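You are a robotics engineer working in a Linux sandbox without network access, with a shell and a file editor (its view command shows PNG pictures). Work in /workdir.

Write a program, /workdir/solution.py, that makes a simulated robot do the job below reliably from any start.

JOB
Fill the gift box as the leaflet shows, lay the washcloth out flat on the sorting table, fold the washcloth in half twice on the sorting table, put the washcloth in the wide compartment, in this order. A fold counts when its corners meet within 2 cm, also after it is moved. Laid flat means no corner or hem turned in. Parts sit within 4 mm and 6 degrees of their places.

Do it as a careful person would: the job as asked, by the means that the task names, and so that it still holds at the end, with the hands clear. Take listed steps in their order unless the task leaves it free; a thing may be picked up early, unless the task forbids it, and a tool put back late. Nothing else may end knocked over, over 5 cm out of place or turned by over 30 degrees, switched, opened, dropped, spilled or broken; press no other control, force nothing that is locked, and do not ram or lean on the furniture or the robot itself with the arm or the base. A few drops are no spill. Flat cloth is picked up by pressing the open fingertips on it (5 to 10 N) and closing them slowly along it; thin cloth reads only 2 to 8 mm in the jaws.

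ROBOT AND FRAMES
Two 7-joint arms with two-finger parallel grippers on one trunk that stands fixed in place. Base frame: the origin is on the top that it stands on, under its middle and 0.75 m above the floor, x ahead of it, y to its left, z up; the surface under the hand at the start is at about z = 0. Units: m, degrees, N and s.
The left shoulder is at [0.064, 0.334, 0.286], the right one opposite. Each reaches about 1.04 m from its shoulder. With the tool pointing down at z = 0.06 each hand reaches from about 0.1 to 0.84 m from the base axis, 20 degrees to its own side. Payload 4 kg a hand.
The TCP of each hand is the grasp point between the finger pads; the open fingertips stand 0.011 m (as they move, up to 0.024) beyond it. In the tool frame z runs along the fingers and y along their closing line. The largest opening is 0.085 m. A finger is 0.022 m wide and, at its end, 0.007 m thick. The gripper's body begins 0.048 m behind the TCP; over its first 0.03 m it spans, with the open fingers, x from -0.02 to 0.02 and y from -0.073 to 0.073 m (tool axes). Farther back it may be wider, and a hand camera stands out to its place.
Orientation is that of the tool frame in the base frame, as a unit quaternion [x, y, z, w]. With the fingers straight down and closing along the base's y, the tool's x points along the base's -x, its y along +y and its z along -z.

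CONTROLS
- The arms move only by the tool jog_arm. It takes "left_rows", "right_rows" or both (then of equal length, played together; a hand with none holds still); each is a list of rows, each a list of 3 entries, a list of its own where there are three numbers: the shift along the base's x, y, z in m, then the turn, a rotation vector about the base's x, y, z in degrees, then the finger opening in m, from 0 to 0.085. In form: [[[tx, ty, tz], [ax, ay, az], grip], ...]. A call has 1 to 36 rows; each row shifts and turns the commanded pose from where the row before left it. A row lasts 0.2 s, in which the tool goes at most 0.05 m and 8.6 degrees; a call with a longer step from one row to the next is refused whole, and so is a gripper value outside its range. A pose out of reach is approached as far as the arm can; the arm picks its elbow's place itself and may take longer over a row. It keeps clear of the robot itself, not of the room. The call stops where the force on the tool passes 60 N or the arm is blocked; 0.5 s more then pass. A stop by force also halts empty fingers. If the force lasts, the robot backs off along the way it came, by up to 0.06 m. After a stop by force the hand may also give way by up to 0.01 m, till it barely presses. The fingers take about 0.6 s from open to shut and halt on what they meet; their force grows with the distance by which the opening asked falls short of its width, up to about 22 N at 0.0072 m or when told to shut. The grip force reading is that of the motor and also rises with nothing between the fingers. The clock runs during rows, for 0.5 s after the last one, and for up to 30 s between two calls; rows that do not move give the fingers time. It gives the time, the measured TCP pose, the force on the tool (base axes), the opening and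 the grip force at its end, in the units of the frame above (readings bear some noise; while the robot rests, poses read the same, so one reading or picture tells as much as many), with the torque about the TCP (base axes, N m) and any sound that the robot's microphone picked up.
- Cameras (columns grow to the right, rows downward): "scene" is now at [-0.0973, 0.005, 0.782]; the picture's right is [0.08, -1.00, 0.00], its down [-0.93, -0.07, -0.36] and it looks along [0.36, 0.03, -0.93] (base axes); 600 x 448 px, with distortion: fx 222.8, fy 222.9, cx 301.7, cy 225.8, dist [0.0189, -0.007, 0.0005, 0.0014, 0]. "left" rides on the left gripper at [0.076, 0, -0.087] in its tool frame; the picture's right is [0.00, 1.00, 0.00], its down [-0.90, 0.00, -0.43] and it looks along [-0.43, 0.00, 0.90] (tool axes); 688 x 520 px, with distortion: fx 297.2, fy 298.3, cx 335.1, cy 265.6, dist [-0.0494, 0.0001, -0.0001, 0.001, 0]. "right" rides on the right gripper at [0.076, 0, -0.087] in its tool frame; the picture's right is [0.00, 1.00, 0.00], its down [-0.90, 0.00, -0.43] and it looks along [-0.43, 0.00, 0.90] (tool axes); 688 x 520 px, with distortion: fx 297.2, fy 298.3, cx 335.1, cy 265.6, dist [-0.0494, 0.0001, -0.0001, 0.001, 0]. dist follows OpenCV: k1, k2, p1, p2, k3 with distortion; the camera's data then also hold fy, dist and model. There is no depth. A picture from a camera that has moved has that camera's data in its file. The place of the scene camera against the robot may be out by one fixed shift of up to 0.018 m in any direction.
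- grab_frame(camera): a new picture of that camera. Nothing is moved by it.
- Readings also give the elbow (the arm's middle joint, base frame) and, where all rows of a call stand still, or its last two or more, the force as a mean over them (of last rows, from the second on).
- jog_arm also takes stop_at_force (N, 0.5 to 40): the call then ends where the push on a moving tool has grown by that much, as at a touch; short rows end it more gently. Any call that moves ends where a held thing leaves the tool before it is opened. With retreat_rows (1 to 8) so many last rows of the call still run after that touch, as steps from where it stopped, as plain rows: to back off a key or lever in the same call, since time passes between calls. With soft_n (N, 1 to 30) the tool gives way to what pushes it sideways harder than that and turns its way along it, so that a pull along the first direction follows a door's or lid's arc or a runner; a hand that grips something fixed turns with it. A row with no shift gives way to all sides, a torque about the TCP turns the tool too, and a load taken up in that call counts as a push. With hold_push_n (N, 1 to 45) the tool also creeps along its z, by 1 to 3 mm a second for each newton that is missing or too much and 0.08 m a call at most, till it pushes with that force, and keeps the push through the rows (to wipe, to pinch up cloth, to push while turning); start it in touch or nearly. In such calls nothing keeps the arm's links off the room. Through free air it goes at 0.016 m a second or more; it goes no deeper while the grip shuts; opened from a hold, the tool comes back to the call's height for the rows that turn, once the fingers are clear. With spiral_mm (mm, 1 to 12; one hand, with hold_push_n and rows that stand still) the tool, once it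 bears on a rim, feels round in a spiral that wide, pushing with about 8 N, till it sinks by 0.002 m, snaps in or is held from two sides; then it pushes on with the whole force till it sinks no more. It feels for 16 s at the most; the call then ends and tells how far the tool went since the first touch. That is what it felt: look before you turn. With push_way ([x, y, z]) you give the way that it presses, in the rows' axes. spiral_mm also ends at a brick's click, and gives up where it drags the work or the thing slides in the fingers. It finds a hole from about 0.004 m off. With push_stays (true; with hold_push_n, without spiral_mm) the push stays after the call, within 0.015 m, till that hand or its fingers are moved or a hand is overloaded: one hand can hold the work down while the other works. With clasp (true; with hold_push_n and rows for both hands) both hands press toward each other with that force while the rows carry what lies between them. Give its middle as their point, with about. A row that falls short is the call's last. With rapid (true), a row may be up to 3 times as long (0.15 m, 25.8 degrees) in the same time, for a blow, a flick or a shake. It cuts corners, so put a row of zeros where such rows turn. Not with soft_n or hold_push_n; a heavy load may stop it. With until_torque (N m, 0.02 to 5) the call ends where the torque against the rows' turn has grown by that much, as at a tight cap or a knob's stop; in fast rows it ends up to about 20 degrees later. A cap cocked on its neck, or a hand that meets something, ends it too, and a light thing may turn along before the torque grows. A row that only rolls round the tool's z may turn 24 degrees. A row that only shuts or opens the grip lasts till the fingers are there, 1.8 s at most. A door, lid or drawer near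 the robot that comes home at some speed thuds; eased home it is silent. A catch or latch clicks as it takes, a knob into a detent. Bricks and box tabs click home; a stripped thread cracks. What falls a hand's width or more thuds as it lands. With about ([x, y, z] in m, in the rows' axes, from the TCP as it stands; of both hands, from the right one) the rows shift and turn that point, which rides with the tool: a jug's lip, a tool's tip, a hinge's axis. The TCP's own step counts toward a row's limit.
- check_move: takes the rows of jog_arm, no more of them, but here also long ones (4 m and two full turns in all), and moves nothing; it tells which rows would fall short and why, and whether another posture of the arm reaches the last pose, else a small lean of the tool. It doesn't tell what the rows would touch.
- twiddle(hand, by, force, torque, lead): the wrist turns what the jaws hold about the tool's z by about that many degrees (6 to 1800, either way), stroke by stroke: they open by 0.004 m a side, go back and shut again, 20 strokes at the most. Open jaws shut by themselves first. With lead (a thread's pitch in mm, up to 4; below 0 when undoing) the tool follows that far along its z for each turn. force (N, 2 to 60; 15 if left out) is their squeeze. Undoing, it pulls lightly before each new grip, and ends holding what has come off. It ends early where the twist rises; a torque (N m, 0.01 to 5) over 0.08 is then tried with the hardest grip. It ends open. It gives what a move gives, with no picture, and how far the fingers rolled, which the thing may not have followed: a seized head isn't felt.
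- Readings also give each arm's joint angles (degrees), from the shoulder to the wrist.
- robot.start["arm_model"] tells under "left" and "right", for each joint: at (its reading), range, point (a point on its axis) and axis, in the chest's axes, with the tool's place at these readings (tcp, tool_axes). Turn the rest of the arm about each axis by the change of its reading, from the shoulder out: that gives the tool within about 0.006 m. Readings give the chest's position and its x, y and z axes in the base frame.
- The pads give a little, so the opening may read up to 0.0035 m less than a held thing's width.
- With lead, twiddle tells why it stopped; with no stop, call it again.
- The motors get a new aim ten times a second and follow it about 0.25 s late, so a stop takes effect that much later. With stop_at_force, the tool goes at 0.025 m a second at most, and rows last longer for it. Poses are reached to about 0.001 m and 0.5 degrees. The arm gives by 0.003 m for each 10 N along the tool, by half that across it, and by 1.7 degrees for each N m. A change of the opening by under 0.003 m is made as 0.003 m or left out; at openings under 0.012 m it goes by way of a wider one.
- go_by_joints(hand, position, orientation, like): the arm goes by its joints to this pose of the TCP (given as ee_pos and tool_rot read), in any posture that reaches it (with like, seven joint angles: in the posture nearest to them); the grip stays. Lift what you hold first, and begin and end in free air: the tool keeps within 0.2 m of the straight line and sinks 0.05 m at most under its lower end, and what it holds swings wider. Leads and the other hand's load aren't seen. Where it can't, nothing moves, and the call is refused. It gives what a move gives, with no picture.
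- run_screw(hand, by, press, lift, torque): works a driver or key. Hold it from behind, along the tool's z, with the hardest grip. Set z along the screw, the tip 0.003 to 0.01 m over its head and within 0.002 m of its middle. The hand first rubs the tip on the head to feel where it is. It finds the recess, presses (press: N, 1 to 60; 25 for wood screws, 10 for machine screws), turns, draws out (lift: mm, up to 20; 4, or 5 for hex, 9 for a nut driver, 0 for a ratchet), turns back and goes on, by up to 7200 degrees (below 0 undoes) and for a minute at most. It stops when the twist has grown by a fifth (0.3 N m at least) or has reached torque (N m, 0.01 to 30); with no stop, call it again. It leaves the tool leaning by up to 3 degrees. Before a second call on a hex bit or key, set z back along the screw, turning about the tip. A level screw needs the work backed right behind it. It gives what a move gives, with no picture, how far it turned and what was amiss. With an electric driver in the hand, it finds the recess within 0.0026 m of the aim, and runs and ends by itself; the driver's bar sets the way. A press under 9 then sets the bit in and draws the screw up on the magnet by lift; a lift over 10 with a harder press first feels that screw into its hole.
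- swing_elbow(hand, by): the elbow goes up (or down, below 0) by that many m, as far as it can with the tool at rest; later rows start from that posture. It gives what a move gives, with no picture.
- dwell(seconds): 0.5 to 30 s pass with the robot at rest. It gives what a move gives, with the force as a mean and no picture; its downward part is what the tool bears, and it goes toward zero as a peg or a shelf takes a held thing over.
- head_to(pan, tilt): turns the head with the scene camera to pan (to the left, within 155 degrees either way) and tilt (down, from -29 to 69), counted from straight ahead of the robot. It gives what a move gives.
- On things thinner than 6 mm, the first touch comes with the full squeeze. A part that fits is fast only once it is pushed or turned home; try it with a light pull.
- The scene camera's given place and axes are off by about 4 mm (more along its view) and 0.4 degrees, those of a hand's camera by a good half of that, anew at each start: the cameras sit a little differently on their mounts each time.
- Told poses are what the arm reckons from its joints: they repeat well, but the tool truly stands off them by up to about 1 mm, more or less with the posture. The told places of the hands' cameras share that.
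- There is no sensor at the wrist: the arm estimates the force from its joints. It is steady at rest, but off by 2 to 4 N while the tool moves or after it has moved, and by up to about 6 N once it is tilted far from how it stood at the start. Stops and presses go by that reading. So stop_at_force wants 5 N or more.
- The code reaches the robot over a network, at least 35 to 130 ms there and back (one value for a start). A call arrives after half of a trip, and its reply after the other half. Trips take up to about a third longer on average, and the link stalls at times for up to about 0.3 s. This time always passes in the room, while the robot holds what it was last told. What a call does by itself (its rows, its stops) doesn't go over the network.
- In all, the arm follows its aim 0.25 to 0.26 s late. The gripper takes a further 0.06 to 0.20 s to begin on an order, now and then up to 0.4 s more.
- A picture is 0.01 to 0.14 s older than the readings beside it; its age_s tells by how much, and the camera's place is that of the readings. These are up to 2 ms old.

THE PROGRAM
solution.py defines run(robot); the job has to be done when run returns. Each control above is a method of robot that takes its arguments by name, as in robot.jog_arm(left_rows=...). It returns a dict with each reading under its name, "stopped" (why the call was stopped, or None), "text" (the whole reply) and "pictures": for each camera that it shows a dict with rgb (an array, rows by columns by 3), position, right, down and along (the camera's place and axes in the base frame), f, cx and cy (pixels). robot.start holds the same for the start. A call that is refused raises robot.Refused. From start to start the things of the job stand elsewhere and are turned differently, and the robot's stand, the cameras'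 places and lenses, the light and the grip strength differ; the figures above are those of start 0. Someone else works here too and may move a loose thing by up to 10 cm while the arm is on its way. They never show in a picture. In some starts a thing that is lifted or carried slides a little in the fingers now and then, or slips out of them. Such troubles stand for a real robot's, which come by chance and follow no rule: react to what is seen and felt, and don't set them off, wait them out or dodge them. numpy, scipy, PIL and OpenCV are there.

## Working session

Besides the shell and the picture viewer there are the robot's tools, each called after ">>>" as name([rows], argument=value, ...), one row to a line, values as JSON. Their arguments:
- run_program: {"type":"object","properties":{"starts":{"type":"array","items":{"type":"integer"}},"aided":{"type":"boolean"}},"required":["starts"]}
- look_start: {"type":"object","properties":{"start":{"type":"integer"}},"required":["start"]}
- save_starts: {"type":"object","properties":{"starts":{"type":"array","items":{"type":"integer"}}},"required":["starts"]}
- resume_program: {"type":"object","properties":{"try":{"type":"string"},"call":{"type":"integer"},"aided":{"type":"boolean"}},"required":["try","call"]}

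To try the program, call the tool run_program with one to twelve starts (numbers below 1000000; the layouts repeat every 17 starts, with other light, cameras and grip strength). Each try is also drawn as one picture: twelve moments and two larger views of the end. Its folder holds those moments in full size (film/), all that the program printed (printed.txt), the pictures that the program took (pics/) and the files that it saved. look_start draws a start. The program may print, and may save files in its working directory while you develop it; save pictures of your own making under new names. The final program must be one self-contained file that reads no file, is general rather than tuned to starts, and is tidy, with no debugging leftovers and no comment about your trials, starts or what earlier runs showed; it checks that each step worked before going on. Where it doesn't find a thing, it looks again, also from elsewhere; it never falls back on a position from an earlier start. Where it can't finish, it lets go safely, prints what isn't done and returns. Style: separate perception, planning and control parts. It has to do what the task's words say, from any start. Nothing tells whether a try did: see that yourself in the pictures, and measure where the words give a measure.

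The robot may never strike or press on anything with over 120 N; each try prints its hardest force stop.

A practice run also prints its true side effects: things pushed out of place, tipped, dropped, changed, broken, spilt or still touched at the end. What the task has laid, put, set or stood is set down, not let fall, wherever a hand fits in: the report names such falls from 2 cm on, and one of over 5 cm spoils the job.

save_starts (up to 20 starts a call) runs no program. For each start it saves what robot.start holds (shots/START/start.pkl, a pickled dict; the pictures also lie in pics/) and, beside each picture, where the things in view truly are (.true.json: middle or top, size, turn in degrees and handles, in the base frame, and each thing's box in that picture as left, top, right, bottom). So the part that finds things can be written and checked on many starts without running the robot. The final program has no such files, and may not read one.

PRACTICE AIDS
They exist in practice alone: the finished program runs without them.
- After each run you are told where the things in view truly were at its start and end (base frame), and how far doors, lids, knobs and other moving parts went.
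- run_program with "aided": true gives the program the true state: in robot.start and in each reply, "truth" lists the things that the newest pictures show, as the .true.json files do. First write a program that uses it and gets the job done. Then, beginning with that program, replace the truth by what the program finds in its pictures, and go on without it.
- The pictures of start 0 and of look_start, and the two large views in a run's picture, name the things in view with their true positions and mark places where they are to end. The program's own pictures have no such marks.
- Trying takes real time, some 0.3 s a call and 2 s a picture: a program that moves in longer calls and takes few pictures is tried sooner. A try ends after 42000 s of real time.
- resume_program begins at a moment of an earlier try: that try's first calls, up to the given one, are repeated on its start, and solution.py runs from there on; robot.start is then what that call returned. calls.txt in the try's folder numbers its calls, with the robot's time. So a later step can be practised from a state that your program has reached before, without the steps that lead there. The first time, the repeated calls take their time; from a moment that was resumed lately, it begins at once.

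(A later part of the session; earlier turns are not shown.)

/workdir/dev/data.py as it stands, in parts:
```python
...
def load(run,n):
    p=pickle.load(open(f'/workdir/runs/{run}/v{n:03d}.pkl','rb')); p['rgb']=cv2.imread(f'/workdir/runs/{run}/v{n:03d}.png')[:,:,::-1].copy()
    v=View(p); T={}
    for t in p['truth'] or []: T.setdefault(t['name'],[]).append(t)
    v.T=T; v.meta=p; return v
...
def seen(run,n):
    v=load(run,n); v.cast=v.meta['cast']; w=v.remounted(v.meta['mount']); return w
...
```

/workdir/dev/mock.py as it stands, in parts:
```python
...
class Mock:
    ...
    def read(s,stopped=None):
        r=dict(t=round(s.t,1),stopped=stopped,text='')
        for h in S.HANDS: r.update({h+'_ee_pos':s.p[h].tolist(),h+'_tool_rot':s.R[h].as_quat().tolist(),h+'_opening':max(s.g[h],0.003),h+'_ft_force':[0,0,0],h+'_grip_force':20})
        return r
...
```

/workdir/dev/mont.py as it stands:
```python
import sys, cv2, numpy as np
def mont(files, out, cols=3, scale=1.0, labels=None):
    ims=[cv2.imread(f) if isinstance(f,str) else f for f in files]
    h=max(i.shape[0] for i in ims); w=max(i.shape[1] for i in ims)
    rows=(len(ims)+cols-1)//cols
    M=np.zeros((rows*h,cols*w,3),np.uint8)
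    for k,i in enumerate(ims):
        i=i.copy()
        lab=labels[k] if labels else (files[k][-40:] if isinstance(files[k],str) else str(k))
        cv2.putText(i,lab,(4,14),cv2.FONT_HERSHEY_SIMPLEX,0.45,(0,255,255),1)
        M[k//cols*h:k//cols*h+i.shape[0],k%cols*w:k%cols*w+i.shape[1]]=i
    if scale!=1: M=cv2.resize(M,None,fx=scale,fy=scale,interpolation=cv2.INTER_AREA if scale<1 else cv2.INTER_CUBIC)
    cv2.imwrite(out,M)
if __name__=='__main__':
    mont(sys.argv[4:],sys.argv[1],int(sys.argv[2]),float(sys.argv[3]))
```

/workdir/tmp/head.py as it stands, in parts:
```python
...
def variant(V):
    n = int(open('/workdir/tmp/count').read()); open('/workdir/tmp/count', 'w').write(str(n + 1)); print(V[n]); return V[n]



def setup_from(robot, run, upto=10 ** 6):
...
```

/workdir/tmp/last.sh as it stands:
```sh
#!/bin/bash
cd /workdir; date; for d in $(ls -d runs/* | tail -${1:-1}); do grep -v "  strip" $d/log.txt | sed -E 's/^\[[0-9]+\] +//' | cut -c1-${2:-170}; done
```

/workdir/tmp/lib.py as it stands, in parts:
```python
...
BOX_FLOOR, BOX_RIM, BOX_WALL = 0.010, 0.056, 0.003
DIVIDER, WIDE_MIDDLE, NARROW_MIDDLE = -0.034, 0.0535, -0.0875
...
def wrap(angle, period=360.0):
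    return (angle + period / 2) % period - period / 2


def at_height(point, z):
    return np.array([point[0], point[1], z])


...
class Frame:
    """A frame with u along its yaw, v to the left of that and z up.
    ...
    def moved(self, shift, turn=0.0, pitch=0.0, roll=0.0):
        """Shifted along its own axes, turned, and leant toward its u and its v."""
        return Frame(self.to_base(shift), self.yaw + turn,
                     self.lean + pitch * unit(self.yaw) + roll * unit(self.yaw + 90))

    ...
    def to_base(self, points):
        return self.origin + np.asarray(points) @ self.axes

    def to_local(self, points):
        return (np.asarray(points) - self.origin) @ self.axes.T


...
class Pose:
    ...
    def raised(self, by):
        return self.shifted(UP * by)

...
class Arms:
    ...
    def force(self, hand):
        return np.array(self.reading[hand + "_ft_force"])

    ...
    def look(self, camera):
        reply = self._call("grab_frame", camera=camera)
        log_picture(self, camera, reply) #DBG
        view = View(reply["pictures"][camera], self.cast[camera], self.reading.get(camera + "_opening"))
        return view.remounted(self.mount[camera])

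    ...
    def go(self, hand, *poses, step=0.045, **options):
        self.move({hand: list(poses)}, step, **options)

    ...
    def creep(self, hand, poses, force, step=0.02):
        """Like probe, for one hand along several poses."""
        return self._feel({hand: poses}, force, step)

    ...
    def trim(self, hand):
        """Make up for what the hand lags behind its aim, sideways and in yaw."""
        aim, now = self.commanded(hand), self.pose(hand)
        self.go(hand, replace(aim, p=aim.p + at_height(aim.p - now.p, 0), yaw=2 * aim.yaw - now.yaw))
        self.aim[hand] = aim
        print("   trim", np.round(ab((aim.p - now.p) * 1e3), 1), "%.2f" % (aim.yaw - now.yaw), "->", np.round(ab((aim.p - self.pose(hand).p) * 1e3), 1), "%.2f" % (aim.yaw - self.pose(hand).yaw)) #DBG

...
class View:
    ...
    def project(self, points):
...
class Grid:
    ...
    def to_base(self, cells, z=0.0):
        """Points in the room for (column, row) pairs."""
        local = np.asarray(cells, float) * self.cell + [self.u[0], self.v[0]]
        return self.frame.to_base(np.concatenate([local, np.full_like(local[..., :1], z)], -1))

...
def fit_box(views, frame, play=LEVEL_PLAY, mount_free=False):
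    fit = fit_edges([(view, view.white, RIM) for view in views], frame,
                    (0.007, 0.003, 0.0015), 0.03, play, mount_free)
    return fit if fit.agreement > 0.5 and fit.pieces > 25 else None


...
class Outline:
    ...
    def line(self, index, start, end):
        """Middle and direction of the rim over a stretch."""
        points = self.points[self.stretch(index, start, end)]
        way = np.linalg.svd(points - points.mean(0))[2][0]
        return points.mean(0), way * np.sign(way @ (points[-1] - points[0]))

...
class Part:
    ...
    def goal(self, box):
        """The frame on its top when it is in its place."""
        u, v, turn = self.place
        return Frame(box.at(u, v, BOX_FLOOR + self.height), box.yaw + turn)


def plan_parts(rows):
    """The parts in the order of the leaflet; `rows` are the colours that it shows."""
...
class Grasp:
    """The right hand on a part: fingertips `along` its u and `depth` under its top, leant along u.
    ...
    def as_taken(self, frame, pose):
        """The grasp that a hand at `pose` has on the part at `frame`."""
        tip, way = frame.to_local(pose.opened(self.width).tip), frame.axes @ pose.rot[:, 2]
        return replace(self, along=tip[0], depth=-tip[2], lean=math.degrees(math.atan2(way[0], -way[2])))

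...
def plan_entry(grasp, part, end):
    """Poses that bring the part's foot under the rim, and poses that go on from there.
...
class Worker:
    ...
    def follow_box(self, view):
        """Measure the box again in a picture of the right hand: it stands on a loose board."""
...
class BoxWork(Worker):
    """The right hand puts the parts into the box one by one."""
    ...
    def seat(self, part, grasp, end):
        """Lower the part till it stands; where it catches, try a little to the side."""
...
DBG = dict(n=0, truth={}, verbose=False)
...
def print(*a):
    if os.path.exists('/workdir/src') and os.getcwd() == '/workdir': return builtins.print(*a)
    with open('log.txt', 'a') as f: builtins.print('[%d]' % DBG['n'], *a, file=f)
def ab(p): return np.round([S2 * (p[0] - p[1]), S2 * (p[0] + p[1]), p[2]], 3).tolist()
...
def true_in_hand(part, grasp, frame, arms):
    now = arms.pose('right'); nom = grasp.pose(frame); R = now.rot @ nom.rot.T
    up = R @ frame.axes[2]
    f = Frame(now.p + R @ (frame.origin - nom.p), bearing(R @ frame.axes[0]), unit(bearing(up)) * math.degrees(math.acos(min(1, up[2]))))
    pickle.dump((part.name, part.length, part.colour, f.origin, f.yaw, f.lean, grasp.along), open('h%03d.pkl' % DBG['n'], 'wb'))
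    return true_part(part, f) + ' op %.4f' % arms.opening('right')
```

View /workdir/tmp/m.jpg

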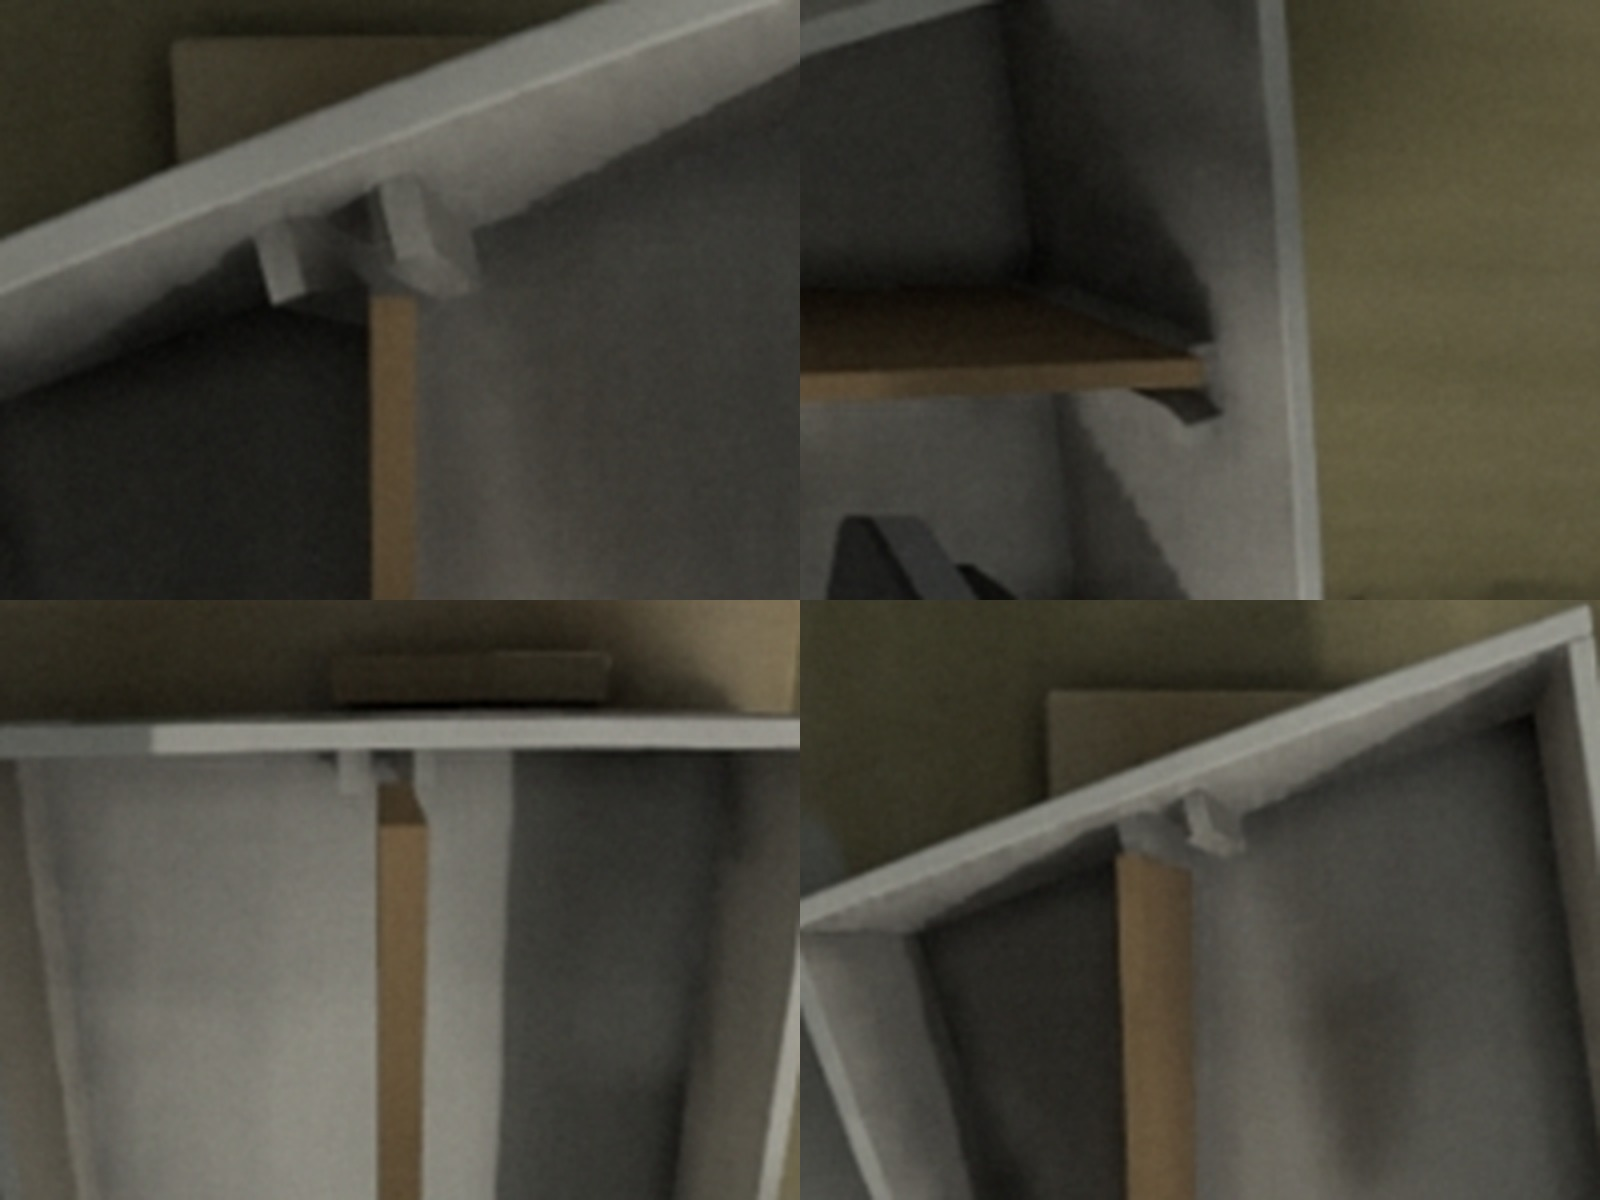

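```bash
cd /workdir; cat tmp/head.py; cat tmp/r5.py; cat dev/build.py; cat dev/callof.sh; cat src/b_geometry.py
```

```text
def setup113(robot):
    arms, room = Arms(robot), Room()
    arms.mount["left"] = np.array([1.23e-03, 6.4e-04, 4.4e-05, -2.57e-03, -3.73e-03, 9.99e-03])
    arms.mount["right"] = np.array([0.00389, -0.00154, -0.00395, -0.00251, -0.00958, 0.01088])
    room.box = Frame(np.array([0.327, -0.419, 0]), -45)
    room.leaflet = Frame(np.array([0.394, -0.023, 0]) - unit(49) * 0.0965, -41)
    w = ClothWork(arms, room); w.make_room()
    return arms, room, w

def stereo(w, target, yaw):
    base = plan_view(w.room, "left", target, 0.17, [yaw])
    for shift in ((0, 0), (0.035, 0), (-0.035, 0), (0, 0.03)):
        w.look_from("left", base.shifted(P(*shift)))
    print("stereo", ab(target), fold_report())


def variant(V):
    n = int(open('/workdir/tmp/count').read()); open('/workdir/tmp/count', 'w').write(str(n + 1)); print(V[n]); return V[n]



def setup_from(robot, run, upto=10 ** 6):
    import glob
    arms, room, T = Arms(robot), Room(), {}
    for f in sorted(glob.glob('/workdir/runs/%s/v*.pkl' % run))[:upto]:
        p = pickle.load(open(f, 'rb'))
        arms.mount[p['camera']], arms.cast[p['camera']] = p['mount'], p['cast']
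        for t in p['truth'] or []: T[t['name']] = t
    L, B = T['gift leaflet'], T['gift box']
    room.leaflet = Frame(at_height(L['centre'], 0) - unit(L['yaw'] + 90) * 0.0965, L['yaw'])
    room.box = Frame(at_height(B['centre'], 0), B['yaw'])
    w = ClothWork(arms, room)
    w.lane, w.spread = plan_lane(room), plan_spread(room); w.strip = plan_strip(room, w.spread)
    return arms, room, w

def order_by_height():
    C = true_corners(); b, t = int(C[:, 2].argmin()), int(C[:, 2].argmax())
    if (t - b) % 4 == 1: DBG['order'] = [b, (b - 1) % 4, (b + 2) % 4, t]
    elif (t - b) % 4 == 3: DBG['order'] = [b, (b + 1) % 4, (b + 2) % 4, t]
    else: print("order?", C.tolist())

def run(robot):
    run = variant(eval(open('/workdir/tmp/jobs').read()))
    arms, room, w = setup_from(robot, run)
    def stop(): raise Exception("one round only")
    w.give_up_hold = stop
    try:
        w.pack()
    except Exception:
        import traceback; print('CRASH', traceback.format_exc()[-400:])
    print('end', arms.reading['t'])
"""build.py [final | runfile]: join src/*.py into solution.py"""
import sys,glob,re
mode=sys.argv[1] if len(sys.argv)>1 else 'dev'
out=''
for f in sorted(glob.glob('/workdir/src/*.py')):
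    n=f.split('/')[-1]
    if n.startswith('y_') and mode=='final': continue
    if n.startswith('z_') and mode not in('final','dev'): continue
    out+=open(f).read()
if mode=='final': out=''.join(l for l in out.splitlines(True) if '#DBG' not in l)
elif mode=='-': out+=sys.stdin.read()
elif mode!='dev': out+=open(mode).read()
open(sys.argv[2] if len(sys.argv)>2 else '/workdir/solution.py','w').write(out.rstrip('\n')+'\n')
compile(out,'solution.py','exec')
#!/bin/bash
# callof.sh rundir pictureNo : the call number of the n-th grab_frame
grep grab_frame /workdir/runs/$1/calls.txt | sed -n "$2p"
# ======================================================================================
# Geometry
# ======================================================================================

UP = np.array([0.0, 0.0, 1.0])


def unit(angle):
    """Level unit vector at a bearing."""
    return np.array([math.cos(math.radians(angle)), math.sin(math.radians(angle)), 0.0])


def bearing(vector):
    return math.degrees(math.atan2(vector[1], vector[0]))


def wrap(angle, period=360.0):
    return (angle + period / 2) % period - period / 2


def at_height(point, z):
    return np.array([point[0], point[1], z])


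def span(a, b):
    """Level distance between two points."""
    return math.hypot(a[0] - b[0], a[1] - b[1])


def crossing(a, along_a, b, along_b):
    """Where two level lines meet."""
    return a + along_a * np.cross(b - a, along_b)[2] / (np.cross(along_a, along_b)[2] or 1e-9)


@dataclass
class Frame:
    """A frame with u along its yaw, v to the left of that and z up.

    `lean` is a level vector: the way its z leans, as long as the angle.
    """
    origin: np.ndarray
    yaw: float
    lean: np.ndarray = (0.0, 0.0, 0.0)

    @property
    def tilt(self):
        return math.hypot(*self.lean)

    @property
    def axes(self):
        level = np.array([unit(self.yaw), unit(self.yaw + 90), UP])
        if not self.tilt:
            return level
        return Rotation.from_rotvec(np.cross(UP, self.lean), degrees=True).apply(level)

    def moved(self, shift, turn=0.0, pitch=0.0, roll=0.0):
        """Shifted along its own axes, turned, and leant toward its u and its v."""
        return Frame(self.to_base(shift), self.yaw + turn,
                     self.lean + pitch * unit(self.yaw) + roll * unit(self.yaw + 90))

    def carried(self, old, new):
        """Where this frame gets to when what it stands on goes from `old` to `new`."""
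        return Frame(new.to_base(old.to_local(self.origin)), self.yaw + new.yaw - old.yaw, self.lean)

    def at(self, u, v, z=0.0):
        return self.to_base(np.array([u, v, z]))

    def to_base(self, points):
        return self.origin + np.asarray(points) @ self.axes

    def to_local(self, points):
        return (np.asarray(points) - self.origin) @ self.axes.T


def finger_length(opening):
    """How far the fingertips stand beyond the TCP."""
    return 0.024 - 0.013 * (opening / WIDE_OPEN) ** 2


@dataclass
class Pose:
    """A hand that points down, turned by `yaw` and then leant, with its opening.

    The camera sits on the side opposite to `yaw` and the fingers close square to it.
    `lean` is a level vector: the way the fingers point, as long as their angle.
    """
    p: np.ndarray
    yaw: float
    lean: np.ndarray = (0.0, 0.0, 0.0)
    grip: float = 0.0

    @property
    def rot(self):
        tilt = Rotation.from_rotvec(np.cross(self.lean, UP), degrees=True)
        turn = Rotation.from_euler("z", self.yaw, degrees=True)
        return (tilt * turn).as_matrix() @ np.diag([-1.0, 1.0, -1.0])

    @property
    def tip(self):
        return self.p + self.rot[:, 2] * finger_length(self.grip)

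    @classmethod
    def from_tip(cls, tip, yaw, lean=(0.0, 0.0, 0.0), grip=0.0):
        pose = cls(np.asarray(tip, float), yaw, np.asarray(lean, float), grip)
        return pose.shifted(-pose.rot[:, 2] * finger_length(grip))

    @classmethod
    def from_rotation(cls, p, rot, near_yaw, grip):
        way = rot[:, 2]
        lean = unit(bearing(way)) * math.degrees(math.acos(np.clip(-way[2], -1, 1)))
        upright = Rotation.from_rotvec(np.cross(UP, lean), degrees=True).apply(rot[:, 0])
        return cls(np.array(p, float), near_yaw + wrap(bearing(-upright) - near_yaw), lean, grip)

    def shifted(self, by):
        return replace(self, p=self.p + by)

    def raised(self, by):
        return self.shifted(UP * by)

    def opened(self, grip):
        return replace(self, grip=grip)

    def blend(self, other, share):
        def mix(a, b):
            return (1 - share) * np.asarray(a) + share * np.asarray(b)
        return Pose(mix(self.p, other.p), float(mix(self.yaw, other.yaw)),
                    mix(self.lean, other.lean), other.grip)


def turn_between(a, b):
    return Rotation.from_matrix(b.rot @ a.rot.T).as_rotvec(degrees=True)


def wrist_of(pose):
    return pose.p - WRIST_TO_TCP * pose.rot[:, 2]


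def highest_elbow(hand, pose):
    arm = wrist_of(pose) - SHOULDER[hand]
    length = np.linalg.norm(arm)
    along = arm / length
    across = UP - along * along[2]
    part = min(UPPER_ARM, (length ** 2 + UPPER_ARM ** 2 - FOREARM ** 2) / (2 * length))
    return (SHOULDER[hand] + along * part
            + across / np.linalg.norm(across) * math.sqrt(UPPER_ARM ** 2 - part ** 2))


def wrist_bearing(hand, pose):
    """Bearing of the wrist from the shoulder; the yaw has one turn of travel from there."""
    return bearing(wrist_of(pose) - SHOULDER[hand])


def wound(hand, pose):
    """The same pose with its yaw counted within the travel of the last joint."""
    start = wrist_bearing(hand, pose)
    return replace(pose, yaw=start + (pose.yaw - start) % 360)
```

```bash
cd /workdir; cat > tmp/r20.py <<'E'
def run(robot):
    run, pic, mode, err = variant(eval(open('/workdir/tmp/jobs').read()))
    arms, room, _ = setup_from(robot, run, pic)
    arms.grip['right'] = 0.0; arms.yaw['right'] = 135; arms.aim['right'] = arms.pose('right')
    w = BoxWork(arms, room); part = plan_parts([])[0]
    h = pickle.load(open('/workdir/runs/%s/h%03d.pkl' % (run, pic), 'rb'))
    held = Frame(h[3], h[4])
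    grasp = Grasp(0, 0, 0, part.width).as_taken(held, arms.pose('right'))
    B = room.box
    w.follow_box(arms.look('right'))
    end = part.goal(room.box).moved((0, 0, 0), round((held.yaw - room.box.yaw) / 180) * 180).moved((err, 0, 0))
    def state(tag):
        arms.look('right'); T = DBG['truth']; s, b = T['long strip'][0], T['gift box'][0]
        bf = Frame(at_height(b['centre'], 0), b['yaw'])
        print(tag, 'strip in box', np.round((bf.to_local(s['centre']) - [0, NARROW_MIDDLE, 0.03]) * 1e3, 1), 'yaw %.1f' % wrap(s['yaw'] - b['yaw'], 180), 'tilt', s['tilt'], '| box', np.round(B.to_local(bf.origin) * 1e3, 1), '%.1f' % (b['yaw'] - B.yaw), b.get('tilt'), '| in hand', true_in_hand(part, grasp, end, arms), 'F', np.round(ab(arms.force('right')), 1))
    print('box error at the strip', np.round(B.to_local(room.box.at(0, NARROW_MIDDLE)) * 1e3, 1))
    state('above')
    try:
        if mode == 'old':
            dip, level = plan_entry(grasp, part, end)
            arms.go("right", dip[0].raised(0.016), dip[0].raised(0.008), step=0.02)
            print(arms.creep("right", dip, force=7.0)); state('dipped')
            for pose in level:
                print(arms.creep("right", [pose], force=14.0)); state('level')
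            arms.trim("right"); state('trimmed')
            w.seat(part, grasp, end); state('seated')
        else:
            rise = BOX_RIM - BOX_FLOOR
            at = lambda z, turn: grasp.pose(end.moved((0, 0, rise + z), turn))
            arms.go("right", at(0.016, mode), at(0.008, mode), step=0.02)
            print(arms.creep("right", [at(-0.006, mode)], force=7.0)); state('dipped')
            print(arms.creep("right", [at(-0.006, 0)], force=14.0)); state('level')
            arms.trim("right"); state('trimmed')
            w.seat(part, grasp, end); state('seated')
    except Failed as e:
        print('failed', e); state('failed')
E
echo 0 > tmp/count; echo '[("113_start156",11,"old",0.0),("113_start156",11,15,0.0)]' > tmp/jobs; cat tmp/head.py tmp/r20.py | python3 dev/build.py -; dev/callof.sh 113_start156 11; dev/callof.sh 096_start137 11; python3 -c "
import pickle
for t in pickle.load(open('runs/113_start156/v011.pkl','rb'))['truth']: print(t)"
```

```text
30 57.2 s grab_frame
30 55.3 s grab_frame
{'name': 'long strip', 'centre': [0.195, -0.48, 0.114], 'size': [0.17, 0.003, 0.04], 'yaw': -46.0, 'tilt': 0, 'foot_top_z': [0.094, 0.134]}
{'name': 'short strip', 'centre': [0.424, -0.551, 0.028], 'size': [0.102, 0.003, 0.04], 'yaw': -45.0, 'tilt': 0, 'foot_top_z': [0.008, 0.048]}
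{'name': 'short strip', 'centre': [0.46, -0.516, 0.028], 'size': [0.102, 0.003, 0.04], 'yaw': -45.0, 'tilt': 0, 'foot_top_z': [0.008, 0.048]}
{'name': 'pink jar', 'centre': [0.383, -0.597, 0.04], 'size': [0.045, 0.045, 0.067], 'yaw': -7.0, 'tilt': 0, 'foot_top_z': [0.006, 0.073]}
{'name': 'yellow jar', 'centre': [0.367, -0.757, 0.038], 'size': [0.045, 0.045, 0.067], 'yaw': -60.0, 'tilt': 16, 'foot_top_z': [-0.002, 0.078]}
{'name': 'green jar', 'centre': [0.33, -0.544, 0.04], 'size': [0.045, 0.045, 0.067], 'yaw': -32.0, 'tilt': 0, 'foot_top_z': [0.006, 0.073]}
{'name': 'purple jar', 'centre': [0.276, -0.598, 0.04], 'size': [0.045, 0.045, 0.067], 'yaw': -107.0, 'tilt': 0, 'foot_top_z': [0.006, 0.073]}
{'name': 'orange jar', 'centre': [0.436, -0.65, 0.04], 'size': [0.045, 0.045, 0.067], 'yaw': 18.0, 'tilt': 0, 'foot_top_z': [0.006, 0.073]}
{'name': 'blue jar', 'centre': [0.329, -0.651, 0.04], 'size': [0.045, 0.045, 0.067], 'yaw': -82.0, 'tilt': 0, 'foot_top_z': [0.006, 0.073]}
{'name': 'washcloth', 'centre': [-0.035, -0.178, 0.021], 'corners': [[-0.046, -0.091, 0.014], [-0.138, -0.168, 0.017], [-0.018, -0.29, 0.024], [0.032, -0.195, 0.014]], 'top_z': 0.062, 'own_corners': [[0.001, -0.212, 0.003], [-0.044, -0.108, 0.005], [-0.097, -0.195, 0.03], [-0.029, -0.287, 0.003]], 'lies_open': 0.28}
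{'name': 'sorting table', 'top': [0.292, -0.189, 0.0], 'size': [1.34, 0.715], 'yaw': -45.0}
{'name': 'wide compartment', 'top': [0.295, -0.381, 0.01], 'size': [0.17, 0.17], 'yaw': -45.0}
{'name': 'gift box', 'centre': [0.257, -0.419, 0.031], 'size': [0.178, 0.285, 0.05], 'yaw': -45.0, 'tilt': 0, 'foot_top_z': [0.006, 0.056]}
{'name': 'gift board', 'centre': [0.336, -0.498, 0.01], 'size': [0.42, 0.3, 0.02], 'yaw': -45.0, 'tilt': 0, 'foot_top_z': [0.0, 0.02]}
{'name': 'gift leaflet', 'centre': [0.433, -0.083, 0.133], 'size': [0.42, 0.193, 0.265], 'yaw': -54.0, 'tilt': 0, 'foot_top_z': [0.0, 0.265]}
```

>>> resume_program(try="113_start156", call=30, aided=true)

```text
start 156: the program ran to its end; ended at 70 s after 15 calls; force stops 0; side effects: gift long is still touched; picture: runs/114_start156/film.png
truly, at the start (base frame, m): long strip middle [0.495, -0.481, 0.028], turned -45.0 degrees; short strip middle [0.424, -0.551, 0.028], turned -45.0 degrees; short strip middle [0.46, -0.516, 0.028], turned -45.0 degrees; pink jar middle [0.383, -0.597, 0.04], turned -7.0 degrees; yellow jar middle [0.367, -0.757, 0.038], turned -60.0 degrees; green jar middle [0.33, -0.544, 0.04], turned -32.0 degrees; purple jar middle [0.276, -0.598, 0.04], turned -107.0 degrees; orange jar middle [0.436, -0.65, 0.04], turned 18.0 degrees; blue jar middle [0.329, -0.651, 0.04], turned -82.0 degrees; washcloth middle [-0.035, -0.178, 0.021], its own corners [[0.001, -0.212, 0.003], [-0.044, -0.108, 0.005], [-0.097, -0.195, 0.03], [-0.029, -0.287, 0.003]], 28% lying open; sorting table top [0.292, -0.189, 0.0], turned -45.0 degrees; wide compartment top [0.295, -0.381, 0.01], turned -45.0 degrees; gift leaflet middle [0.433, -0.083, 0.133], turned -54.0 degrees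; teal t-shirt middle [0.536, -0.788, 0.037], its own corners (two of the hem, then the upper outer ends) [[0.592, -0.845, 0.002], [0.532, -0.801, 0.001], [0.567, -0.688, 0.001], [0.515, -0.885, 0.001]], the middle of its top edge [0.486, -0.72, 0.005], 19% lying open; gift board middle [0.336, -0.498, 0.01], turned -45.0 degrees; gift box middle [0.257, -0.419, 0.031], turned -45.0 degrees
truly, at the end (base frame, m): long strip middle [0.196, -0.481, 0.031], turned -45.0 degrees; short strip middle [0.425, -0.551, 0.028], turned -45.0 degrees; short strip middle [0.46, -0.516, 0.028], turned -45.0 degrees; pink jar middle [0.383, -0.597, 0.04], turned -7.0 degrees; green jar middle [0.33, -0.544, 0.04], turned -32.0 degrees; purple jar middle [0.276, -0.598, 0.04], turned -107.0 degrees; orange jar middle [0.436, -0.65, 0.04], turned 18.0 degrees; blue jar middle [0.329, -0.651, 0.04], turned -82.0 degrees; washcloth middle [-0.035, -0.178, 0.021], its own corners [[0.001, -0.212, 0.003], [-0.044, -0.108, 0.005], [-0.097, -0.195, 0.03], [-0.029, -0.287, 0.003]], 28% lying open; sorting table top [0.292, -0.189, 0.0], turned -45.0 degrees; wide compartment top [0.296, -0.382, 0.01], turned -45.0 degrees; gift box middle [0.258, -0.42, 0.031], turned -45.0 degrees; gift board middle [0.336, -0.498, 0.01], turned -45.0 degrees; gift leaflet middle [0.433, -0.083, 0.133], turned -54.0 degrees
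```

```bash
cd /workdir; tmp/last.sh 1
```

```text
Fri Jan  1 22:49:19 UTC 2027
('113_start156', 11, 'old', 0.0)
box (array([ 0.6, -0.3,  0. ]), '-0.32', 68)
box error at the strip [  0.1 -87.3   0. ]
above strip in box [-0.7  0.5 84. ] yaw -1.0 tilt 0 | box [0. 0. 0.] 0.0 0 | in hand [0.4, -0.0, -0.1] y-0.3 t0/0.0@89 op 0.0027 F [ 0.1 -1.1 -1.2]
False
dipped strip in box [-0.7  0.5 46. ] yaw 0.0 tilt 3 | box [0. 0. 0.] 0.0 0 | in hand [0.9, 0.7, 0.5] y0.1 t3/2.9@2 op 0.0027 F [-0.2  0.5 -1.1]
False
level strip in box [ 2.1  0.5 46. ] yaw 0.0 tilt 3 | box [ 0.7 -0.7  0. ] 0.0 0 | in hand [0.3, -0.2, -0.1] y0.2 t3/3.0@-0 op 0.0027 F [-2.2  0.4 -1.5]
False
level strip in box [ 1.4 -0.2 42. ] yaw 0.0 tilt 0 | box [1.4 0.  0. ] 0.0 0 | in hand [1.0, -0.3, -0.3] y0.3 t0/0.5@10 op 0.0027 F [-1.6  0.1 -0.9]
False
level strip in box [-0.  -0.2 41. ] yaw 0.0 tilt 0 | box [1.4 0.  0. ] 0.0 0 | in hand [0.6, 0.3, -0.7] y0.2 t0/0.0@126 op 0.0027 F [ 1.2  0.1 -0.6]
trim [-0.7  0.7 -0.2] -0.16 -> [ 0.2 -0.2 -0. ] -0.16
trimmed strip in box [-0.7  0.5 42. ] yaw 0.0 tilt 0 | box [1.4 0.  0. ] 0.0 0 | in hand [0.8, 0.1, 0.5] y0.2 t0/0.0@126 op 0.0027 F [ 1.6  0.1 -1.1]
seat 0.0008 0 0 [-0.5 -0.8  0.1] False
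seated strip in box [-0.7  0.5  1. ] yaw 0.0 tilt 0 | box [1.4 0.  0. ] 0.0 0 | in hand [0.9, 0.1, 0.2] y0.2 t0/0.0@126 op 0.0027 F [ 0.2 -0.9  0.1]
```

```bash
cd /workdir; cat dev/data.py; cat > tmp/rib.py <<'E'
exec(open('dev/data.py').read())
ims=[]
for run,n in (('113_start152',4),('113_start152',3),('113_start152',12),('113_start161',12),('113_start161',4),('113_start157',12)):
    v=seen(run,n); B=v.T['gift box']; B=B[0] if isinstance(B,list) else B
    box=Frame(at_height(B['centre'],0),B['yaw'])
    f=fit_box([v],box); box=f.frame if f else box
    for s in (-1,1):
        vv,zz=np.meshgrid(np.arange(-0.02,0.02,0.0002),np.arange(0.06,0.008,-0.0002))
        pts=box.to_base(np.stack([np.full(vv.shape,s*0.086),vv+NARROW_MIDDLE,zz],-1))
        px=v.project(pts).astype(np.float32)
        im=cv2.remap(v.rgb[:,:,::-1].copy(),px[...,0],px[...,1],cv2.INTER_CUBIC)
        im=cv2.normalize(im,None,0,255,cv2.NORM_MINMAX)
        for z in (0.056,0.05,0.045,0.04): cv2.line(im,(0,int((0.06-z)/0.0002)),(20,int((0.06-z)/0.0002)),(0,0,255),1)
        ims.append(im)
m=np.vstack([np.hstack(ims[:6]),np.hstack(ims[6:])]); cv2.imwrite('tmp/m.jpg',cv2.resize(m,None,fx=1.5,fy=1.5))
E
python3 tmp/rib.py
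```

```text
import sys,subprocess,pickle,glob,os
sys.path.insert(0,'/workdir/dev'); os.chdir('/workdir')
subprocess.run('echo "" | python3 dev/build.py - tmp/lib.py',shell=True)
exec(open('/workdir/tmp/lib.py').read())
def load(run,n):
    p=pickle.load(open(f'/workdir/runs/{run}/v{n:03d}.pkl','rb')); p['rgb']=cv2.imread(f'/workdir/runs/{run}/v{n:03d}.png')[:,:,::-1].copy()
    v=View(p); T={}
    for t in p['truth'] or []: T.setdefault(t['name'],[]).append(t)
    v.T=T; v.meta=p; return v
RUNS=['039_start%d'%s for s in (0,3,27,48,67,77)]
def show(v,pts=(),gain=1.6,col=(0,255,0)):
    im=cv2.convertScaleAbs(v.rgb[:,:,::-1].copy(),alpha=gain)
    for q in v.project(np.reshape(pts,(-1,3))): cv2.circle(im,tuple((q*16).astype(int).tolist()),12,col,-1,cv2.LINE_AA,4)
    return im
from mont import mont
def calibrated(r):
    V={n:load(r,n) for n in range(1,12)}
    g=fit_box([V[n] for n in (1,2,3,4)],spot_box(V[1],(0.38,-0.5)).frame,mount_free=True)
    l=fit_box([V[11]],g.frame,NO_PLAY,True)
    V={n:load(r,n) for n in range(1,12)}
    V={n:v.remounted(g.mount if n<9 else l.mount) for n,v in V.items()}
    cr,cl=white_of(V[2],g.frame),white_of(V[11],g.frame)
    for n,v in V.items(): v.cast=cr if n<9 else cl
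    return V,g.frame
np.set_printoptions(precision=1,suppress=True,linewidth=200)
def seen(run,n):
    v=load(run,n); v.cast=v.meta['cast']; w=v.remounted(v.meta['mount']); return w
def gray(a,lo,hi): return cv2.cvtColor((np.clip((a-lo)/(hi-lo),0,1)*255).astype(np.uint8),cv2.COLOR_GRAY2BGR)
```

View /workdir/tmp/m.jpg

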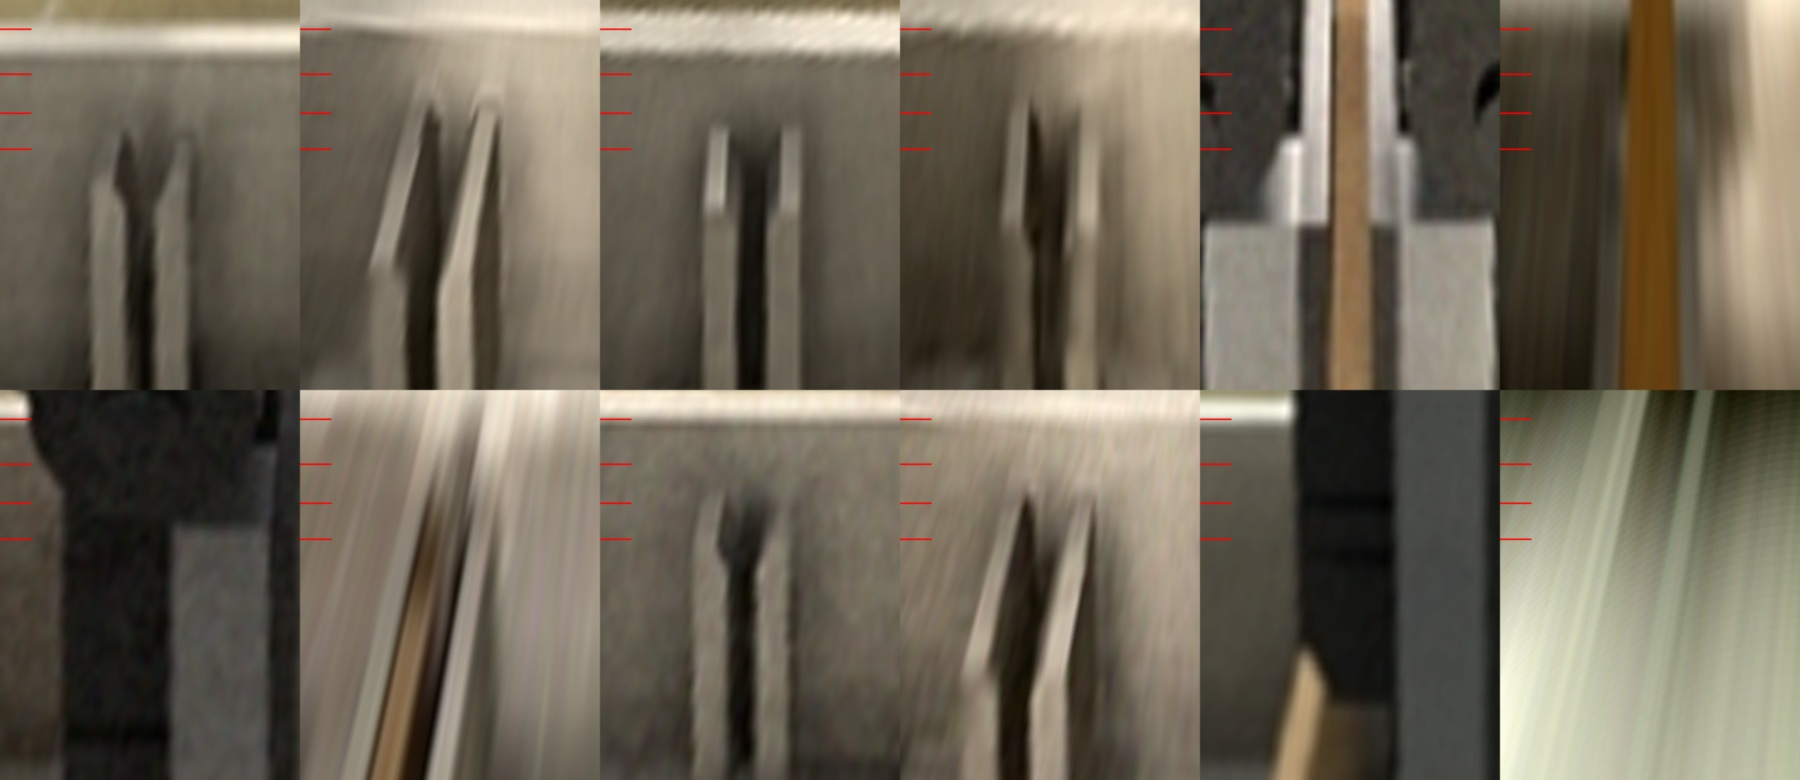

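```bash
cd /workdir; sed -i 's/at(-0.006/at(-0.007/g' tmp/r20.py; echo 0 > tmp/count; echo '[("113_start156",11,18,0.003),("113_start156",11,18,-0.003)]' > tmp/jobs; cat tmp/head.py tmp/r20.py | python3 dev/build.py -; python3 - <<'E'
import glob,re
for f in sorted(glob.glob('runs/*/log.txt')):
    t=open(f).read()
    for m in re.finditer(r'short strip t.*?(?=short strip t|jar t|\Z)',t,re.S):
        s=m.group(0)
        seats=re.findall(r'seat (-?[\d.]+) (\S+) (\S+) (\[.*?\]) (\w+)',s)
        ab=re.findall(r'above (.*)',s)
        bad=[x for x in seats if float(x[0])>0.004] or 'caught' in s or 'another' in s
        if bad: print(f[5:-8], ' | '.join(a[:44] for a in ab), [x[0] for x in seats], 'CAUGHT' if 'caught' in s else '', re.findall('another try: (.*)',s))
E
ls runs | wc -l; ls runs
```

```text
044_start102 [0.0, -1.0, -2.1] y-0.2 t0/0.3@218 op 0.0028 ['0.0020']  ['stopped in row 6 (right hand): the held thing left the tool; the commanded pose is now the measured one']
044_start102 [-0.3, -1.3, -0.2] y0.2 t0/0.4@127 op 0.0028 ['-0.0001']  ['stopped in row 4 (right hand): the held thing left the tool; the commanded pose is now the measured one']
096_start140 [-0.2, 0.3, -0.7] y-0.2 t0/0.3@26 op 0.0029 ['0.0169', '0.0003']  []
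096_start146 [0.4, 0.5, 0.7] y-0.3 t0/0.2@-57 op 0.0027 ['0.0191', '0.0190', '0.0191', '0.0188', '0.0193', '0.0192', '0.0189', '-0.0001']  []
096_start146  []  ['the short strip is not in sight', 'the short strip is not in sight', 'it is not in the fingers', 'the short strip is not in sight', 'the short strip is not in sight']
113_start152 [-0.8, 0.9, -2.6] y0.1 t4/0.2@-62 op 0.0029 | [-0.2, -0.5, 0.2] y0.0 t0/0.2@188 op 0.0029 ['0.0008'] CAUGHT ['it catches on the rim']
113_start155 [0.9, -0.6, -0.3] y-0.4 t0/0.2@196 op 0.0029 ['0.0166', '0.0002']  []
113_start158 [-0.4, 0.4, -0.5] y-0.0 t0/0.2@-17 op 0.0028 | [-0.2, 0.6, -0.7] y-0.1 t0/0.3@-123 op 0.002 ['0.0017'] CAUGHT ['stopped in row 4 (right hand): the held thing left the tool; the commanded pose is now the measured one', 'it catches on the rim']
113_start163 [0.1, 0.5, -2.3] y-0.1 t3/0.1@-61 op 0.0028 | [0.4, -0.8, 0.3] y-0.3 t0/0.1@-92 op 0.0028 ['0.0004'] CAUGHT ['it catches on the rim']
174
002_start1
003_start1
004_start1
005_start1
006_start1
007_start1
008_start1
009_start7
010_start7
011_start1
012_start1
013_start1
014_start1
015_start1
016_start1
017_start1
018_start1
019_start1
020_start1
021_start1
022_start0
022_start1
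023_start0
024_start0
025_start7
026_start0
026_start3
027_start0
028_start0
028_start2
029_start2
030_start0
031_start1
032_start0
033_start0
034_start0
034_start3
035_start0
036_start0
037_start0
038_start0
039_start0
039_start27
039_start3
039_start48
039_start67
039_start77
040_start0
041_start0
042_start0
043_start0
043_start3
044_start100
044_start101
044_start102
045_start103
045_start104
045_start105
045_start106
045_start107
045_start108
045_start109
045_start110
045_start111
045_start112
046_start113
046_start114
046_start115
046_start116
046_start117
046_start118
046_start119
046_start120
047_start113
048_start113
049_start113
050_start113
051_start113
052_start113
053_start113
054_start113
055_start113
056_start113
057_start113
058_start113
059_start113
060_start113
061_start113
062_start113
063_start113
064_start113
065_start121
065_start122
065_start123
065_start124
065_start125
065_start126
065_start127
065_start128
065_start129
065_start130
065_start131
065_start132
066_start125
067_start125
068_start130
069_start130
070_start130
071_start130
072_start125
073_start125
074_start130
075_start125
076_start125
077_start125
078_start130
079_start130
080_start125
081_start130
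082_start0
083_start127
084_start127
085_start127
086_start127
087_start125
088_start130
089_start127
090_start125
091_start130
092_start127
093_start125
094_start130
095_start125
096_start136
096_start137
096_start138
096_start139
096_start140
096_start141
096_start143
096_start145
096_start146
096_start148
096_start150
096_start151
097_start151
098_start151
099_start151
100_start151
101_start151
102_start141
103_start151
104_start141
105_start151
106_start151
107_start151
108_start151
109_start151
110_start151
111_start151
112_start151
113_start152
113_start153
113_start154
113_start155
113_start156
113_start157
113_start158
113_start159
113_start160
113_start161
113_start162
113_start163
114_start156
```

>>> resume_program(try="113_start156", call=30, aided=true)

```text
start 156: the program ran to its end; ended at 68 s after 11 calls; force stops 0; side effects: gift long is still touched; picture: runs/115_start156/film.png
truly, at the start (base frame, m): long strip middle [0.495, -0.481, 0.028], turned -45.0 degrees; short strip middle [0.424, -0.551, 0.028], turned -45.0 degrees; short strip middle [0.46, -0.516, 0.028], turned -45.0 degrees; pink jar middle [0.383, -0.597, 0.04], turned -7.0 degrees; yellow jar middle [0.367, -0.757, 0.038], turned -60.0 degrees; green jar middle [0.33, -0.544, 0.04], turned -32.0 degrees; purple jar middle [0.276, -0.598, 0.04], turned -107.0 degrees; orange jar middle [0.436, -0.65, 0.04], turned 18.0 degrees; blue jar middle [0.329, -0.651, 0.04], turned -82.0 degrees; washcloth middle [-0.035, -0.178, 0.021], its own corners [[0.001, -0.212, 0.003], [-0.044, -0.108, 0.005], [-0.097, -0.195, 0.03], [-0.029, -0.287, 0.003]], 28% lying open; sorting table top [0.292, -0.189, 0.0], turned -45.0 degrees; wide compartment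 top [0.295, -0.381, 0.01], turned -45.0 degrees; gift leaflet middle [0.433, -0.083, 0.133], turned -54.0 degrees; teal t-shirt middle [0.536, -0.788, 0.037], its own corners (two of the hem, then the upper outer ends) [[0.592, -0.845, 0.002], [0.532, -0.801, 0.001], [0.567, -0.688, 0.001], [0.515, -0.885, 0.001]], the middle of its top edge [0.486, -0.72, 0.005], 19% lying open; gift board middle [0.336, -0.498, 0.01], turned -45.0 degrees; gift box middle [0.257, -0.419, 0.031], turned -45.0 degrees
truly, at the end (base frame, m): long strip middle [0.194, -0.479, 0.03], turned -45.0 degrees; short strip middle [0.424, -0.551, 0.028], turned -45.0 degrees; short strip middle [0.46, -0.516, 0.028], turned -45.0 degrees; pink jar middle [0.383, -0.597, 0.04], turned -7.0 degrees; green jar middle [0.33, -0.544, 0.04], turned -32.0 degrees; purple jar middle [0.276, -0.598, 0.04], turned -107.0 degrees; orange jar middle [0.436, -0.65, 0.04], turned 18.0 degrees; washcloth middle [-0.035, -0.178, 0.021], its own corners [[0.001, -0.212, 0.003], [-0.044, -0.108, 0.005], [-0.097, -0.195, 0.03], [-0.029, -0.287, 0.003]], 28% lying open; sorting table top [0.292, -0.189, 0.0], turned -45.0 degrees; wide compartment top [0.295, -0.381, 0.01], turned -45.0 degrees; gift box middle [0.257, -0.418, 0.031], turned -45.0 degrees; gift board middle [0.336, -0.498, 0.01], turned -45.0 degrees; gift leaflet middle [0.433, -0.083, 0.133], turned -54.0 degrees
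```

>>> resume_program(try="113_start156", call=30, aided=true)

```text
start 156: the program ran to its end; ended at 68 s after 12 calls; force stops 0; side effects: gift long is still touched; picture: runs/116_start156/film.png
truly, at the start (base frame, m): long strip middle [0.495, -0.481, 0.028], turned -45.0 degrees; short strip middle [0.424, -0.551, 0.028], turned -45.0 degrees; short strip middle [0.46, -0.516, 0.028], turned -45.0 degrees; pink jar middle [0.383, -0.597, 0.04], turned -7.0 degrees; yellow jar middle [0.367, -0.757, 0.038], turned -60.0 degrees; green jar middle [0.33, -0.544, 0.04], turned -32.0 degrees; purple jar middle [0.276, -0.598, 0.04], turned -107.0 degrees; orange jar middle [0.436, -0.65, 0.04], turned 18.0 degrees; blue jar middle [0.329, -0.651, 0.04], turned -82.0 degrees; washcloth middle [-0.035, -0.178, 0.021], its own corners [[0.001, -0.212, 0.003], [-0.044, -0.108, 0.005], [-0.097, -0.195, 0.03], [-0.029, -0.287, 0.003]], 28% lying open; sorting table top [0.292, -0.189, 0.0], turned -45.0 degrees; wide compartment top [0.295, -0.381, 0.01], turned -45.0 degrees; gift leaflet middle [0.433, -0.083, 0.133], turned -54.0 degrees; teal t-shirt middle [0.536, -0.788, 0.037], its own corners (two of the hem, then the upper outer ends) [[0.592, -0.845, 0.002], [0.532, -0.801, 0.001], [0.567, -0.688, 0.001], [0.515, -0.885, 0.001]], the middle of its top edge [0.486, -0.72, 0.005], 19% lying open; gift board middle [0.336, -0.498, 0.01], turned -45.0 degrees; gift box middle [0.257, -0.419, 0.031], turned -45.0 degrees
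truly, at the end (base frame, m): long strip middle [0.197, -0.483, 0.051], turned -45.0 degrees; short strip middle [0.425, -0.552, 0.028], turned -45.0 degrees; short strip middle [0.46, -0.516, 0.028], turned -45.0 degrees; pink jar middle [0.383, -0.598, 0.04], turned -7.0 degrees; green jar middle [0.33, -0.545, 0.04], turned -32.0 degrees; purple jar middle [0.276, -0.598, 0.04], turned -107.0 degrees; orange jar middle [0.436, -0.651, 0.04], turned 18.0 degrees; washcloth middle [-0.035, -0.178, 0.021], its own corners [[0.001, -0.212, 0.003], [-0.044, -0.108, 0.005], [-0.097, -0.195, 0.03], [-0.029, -0.287, 0.003]], 28% lying open; sorting table top [0.292, -0.189, 0.0], turned -45.0 degrees; wide compartment top [0.296, -0.383, 0.01], turned -45.0 degrees; gift box middle [0.258, -0.421, 0.031], turned -45.0 degrees; gift board middle [0.336, -0.499, 0.01], turned -45.0 degrees; gift leaflet middle [0.433, -0.083, 0.133], turned -54.0 degrees
```

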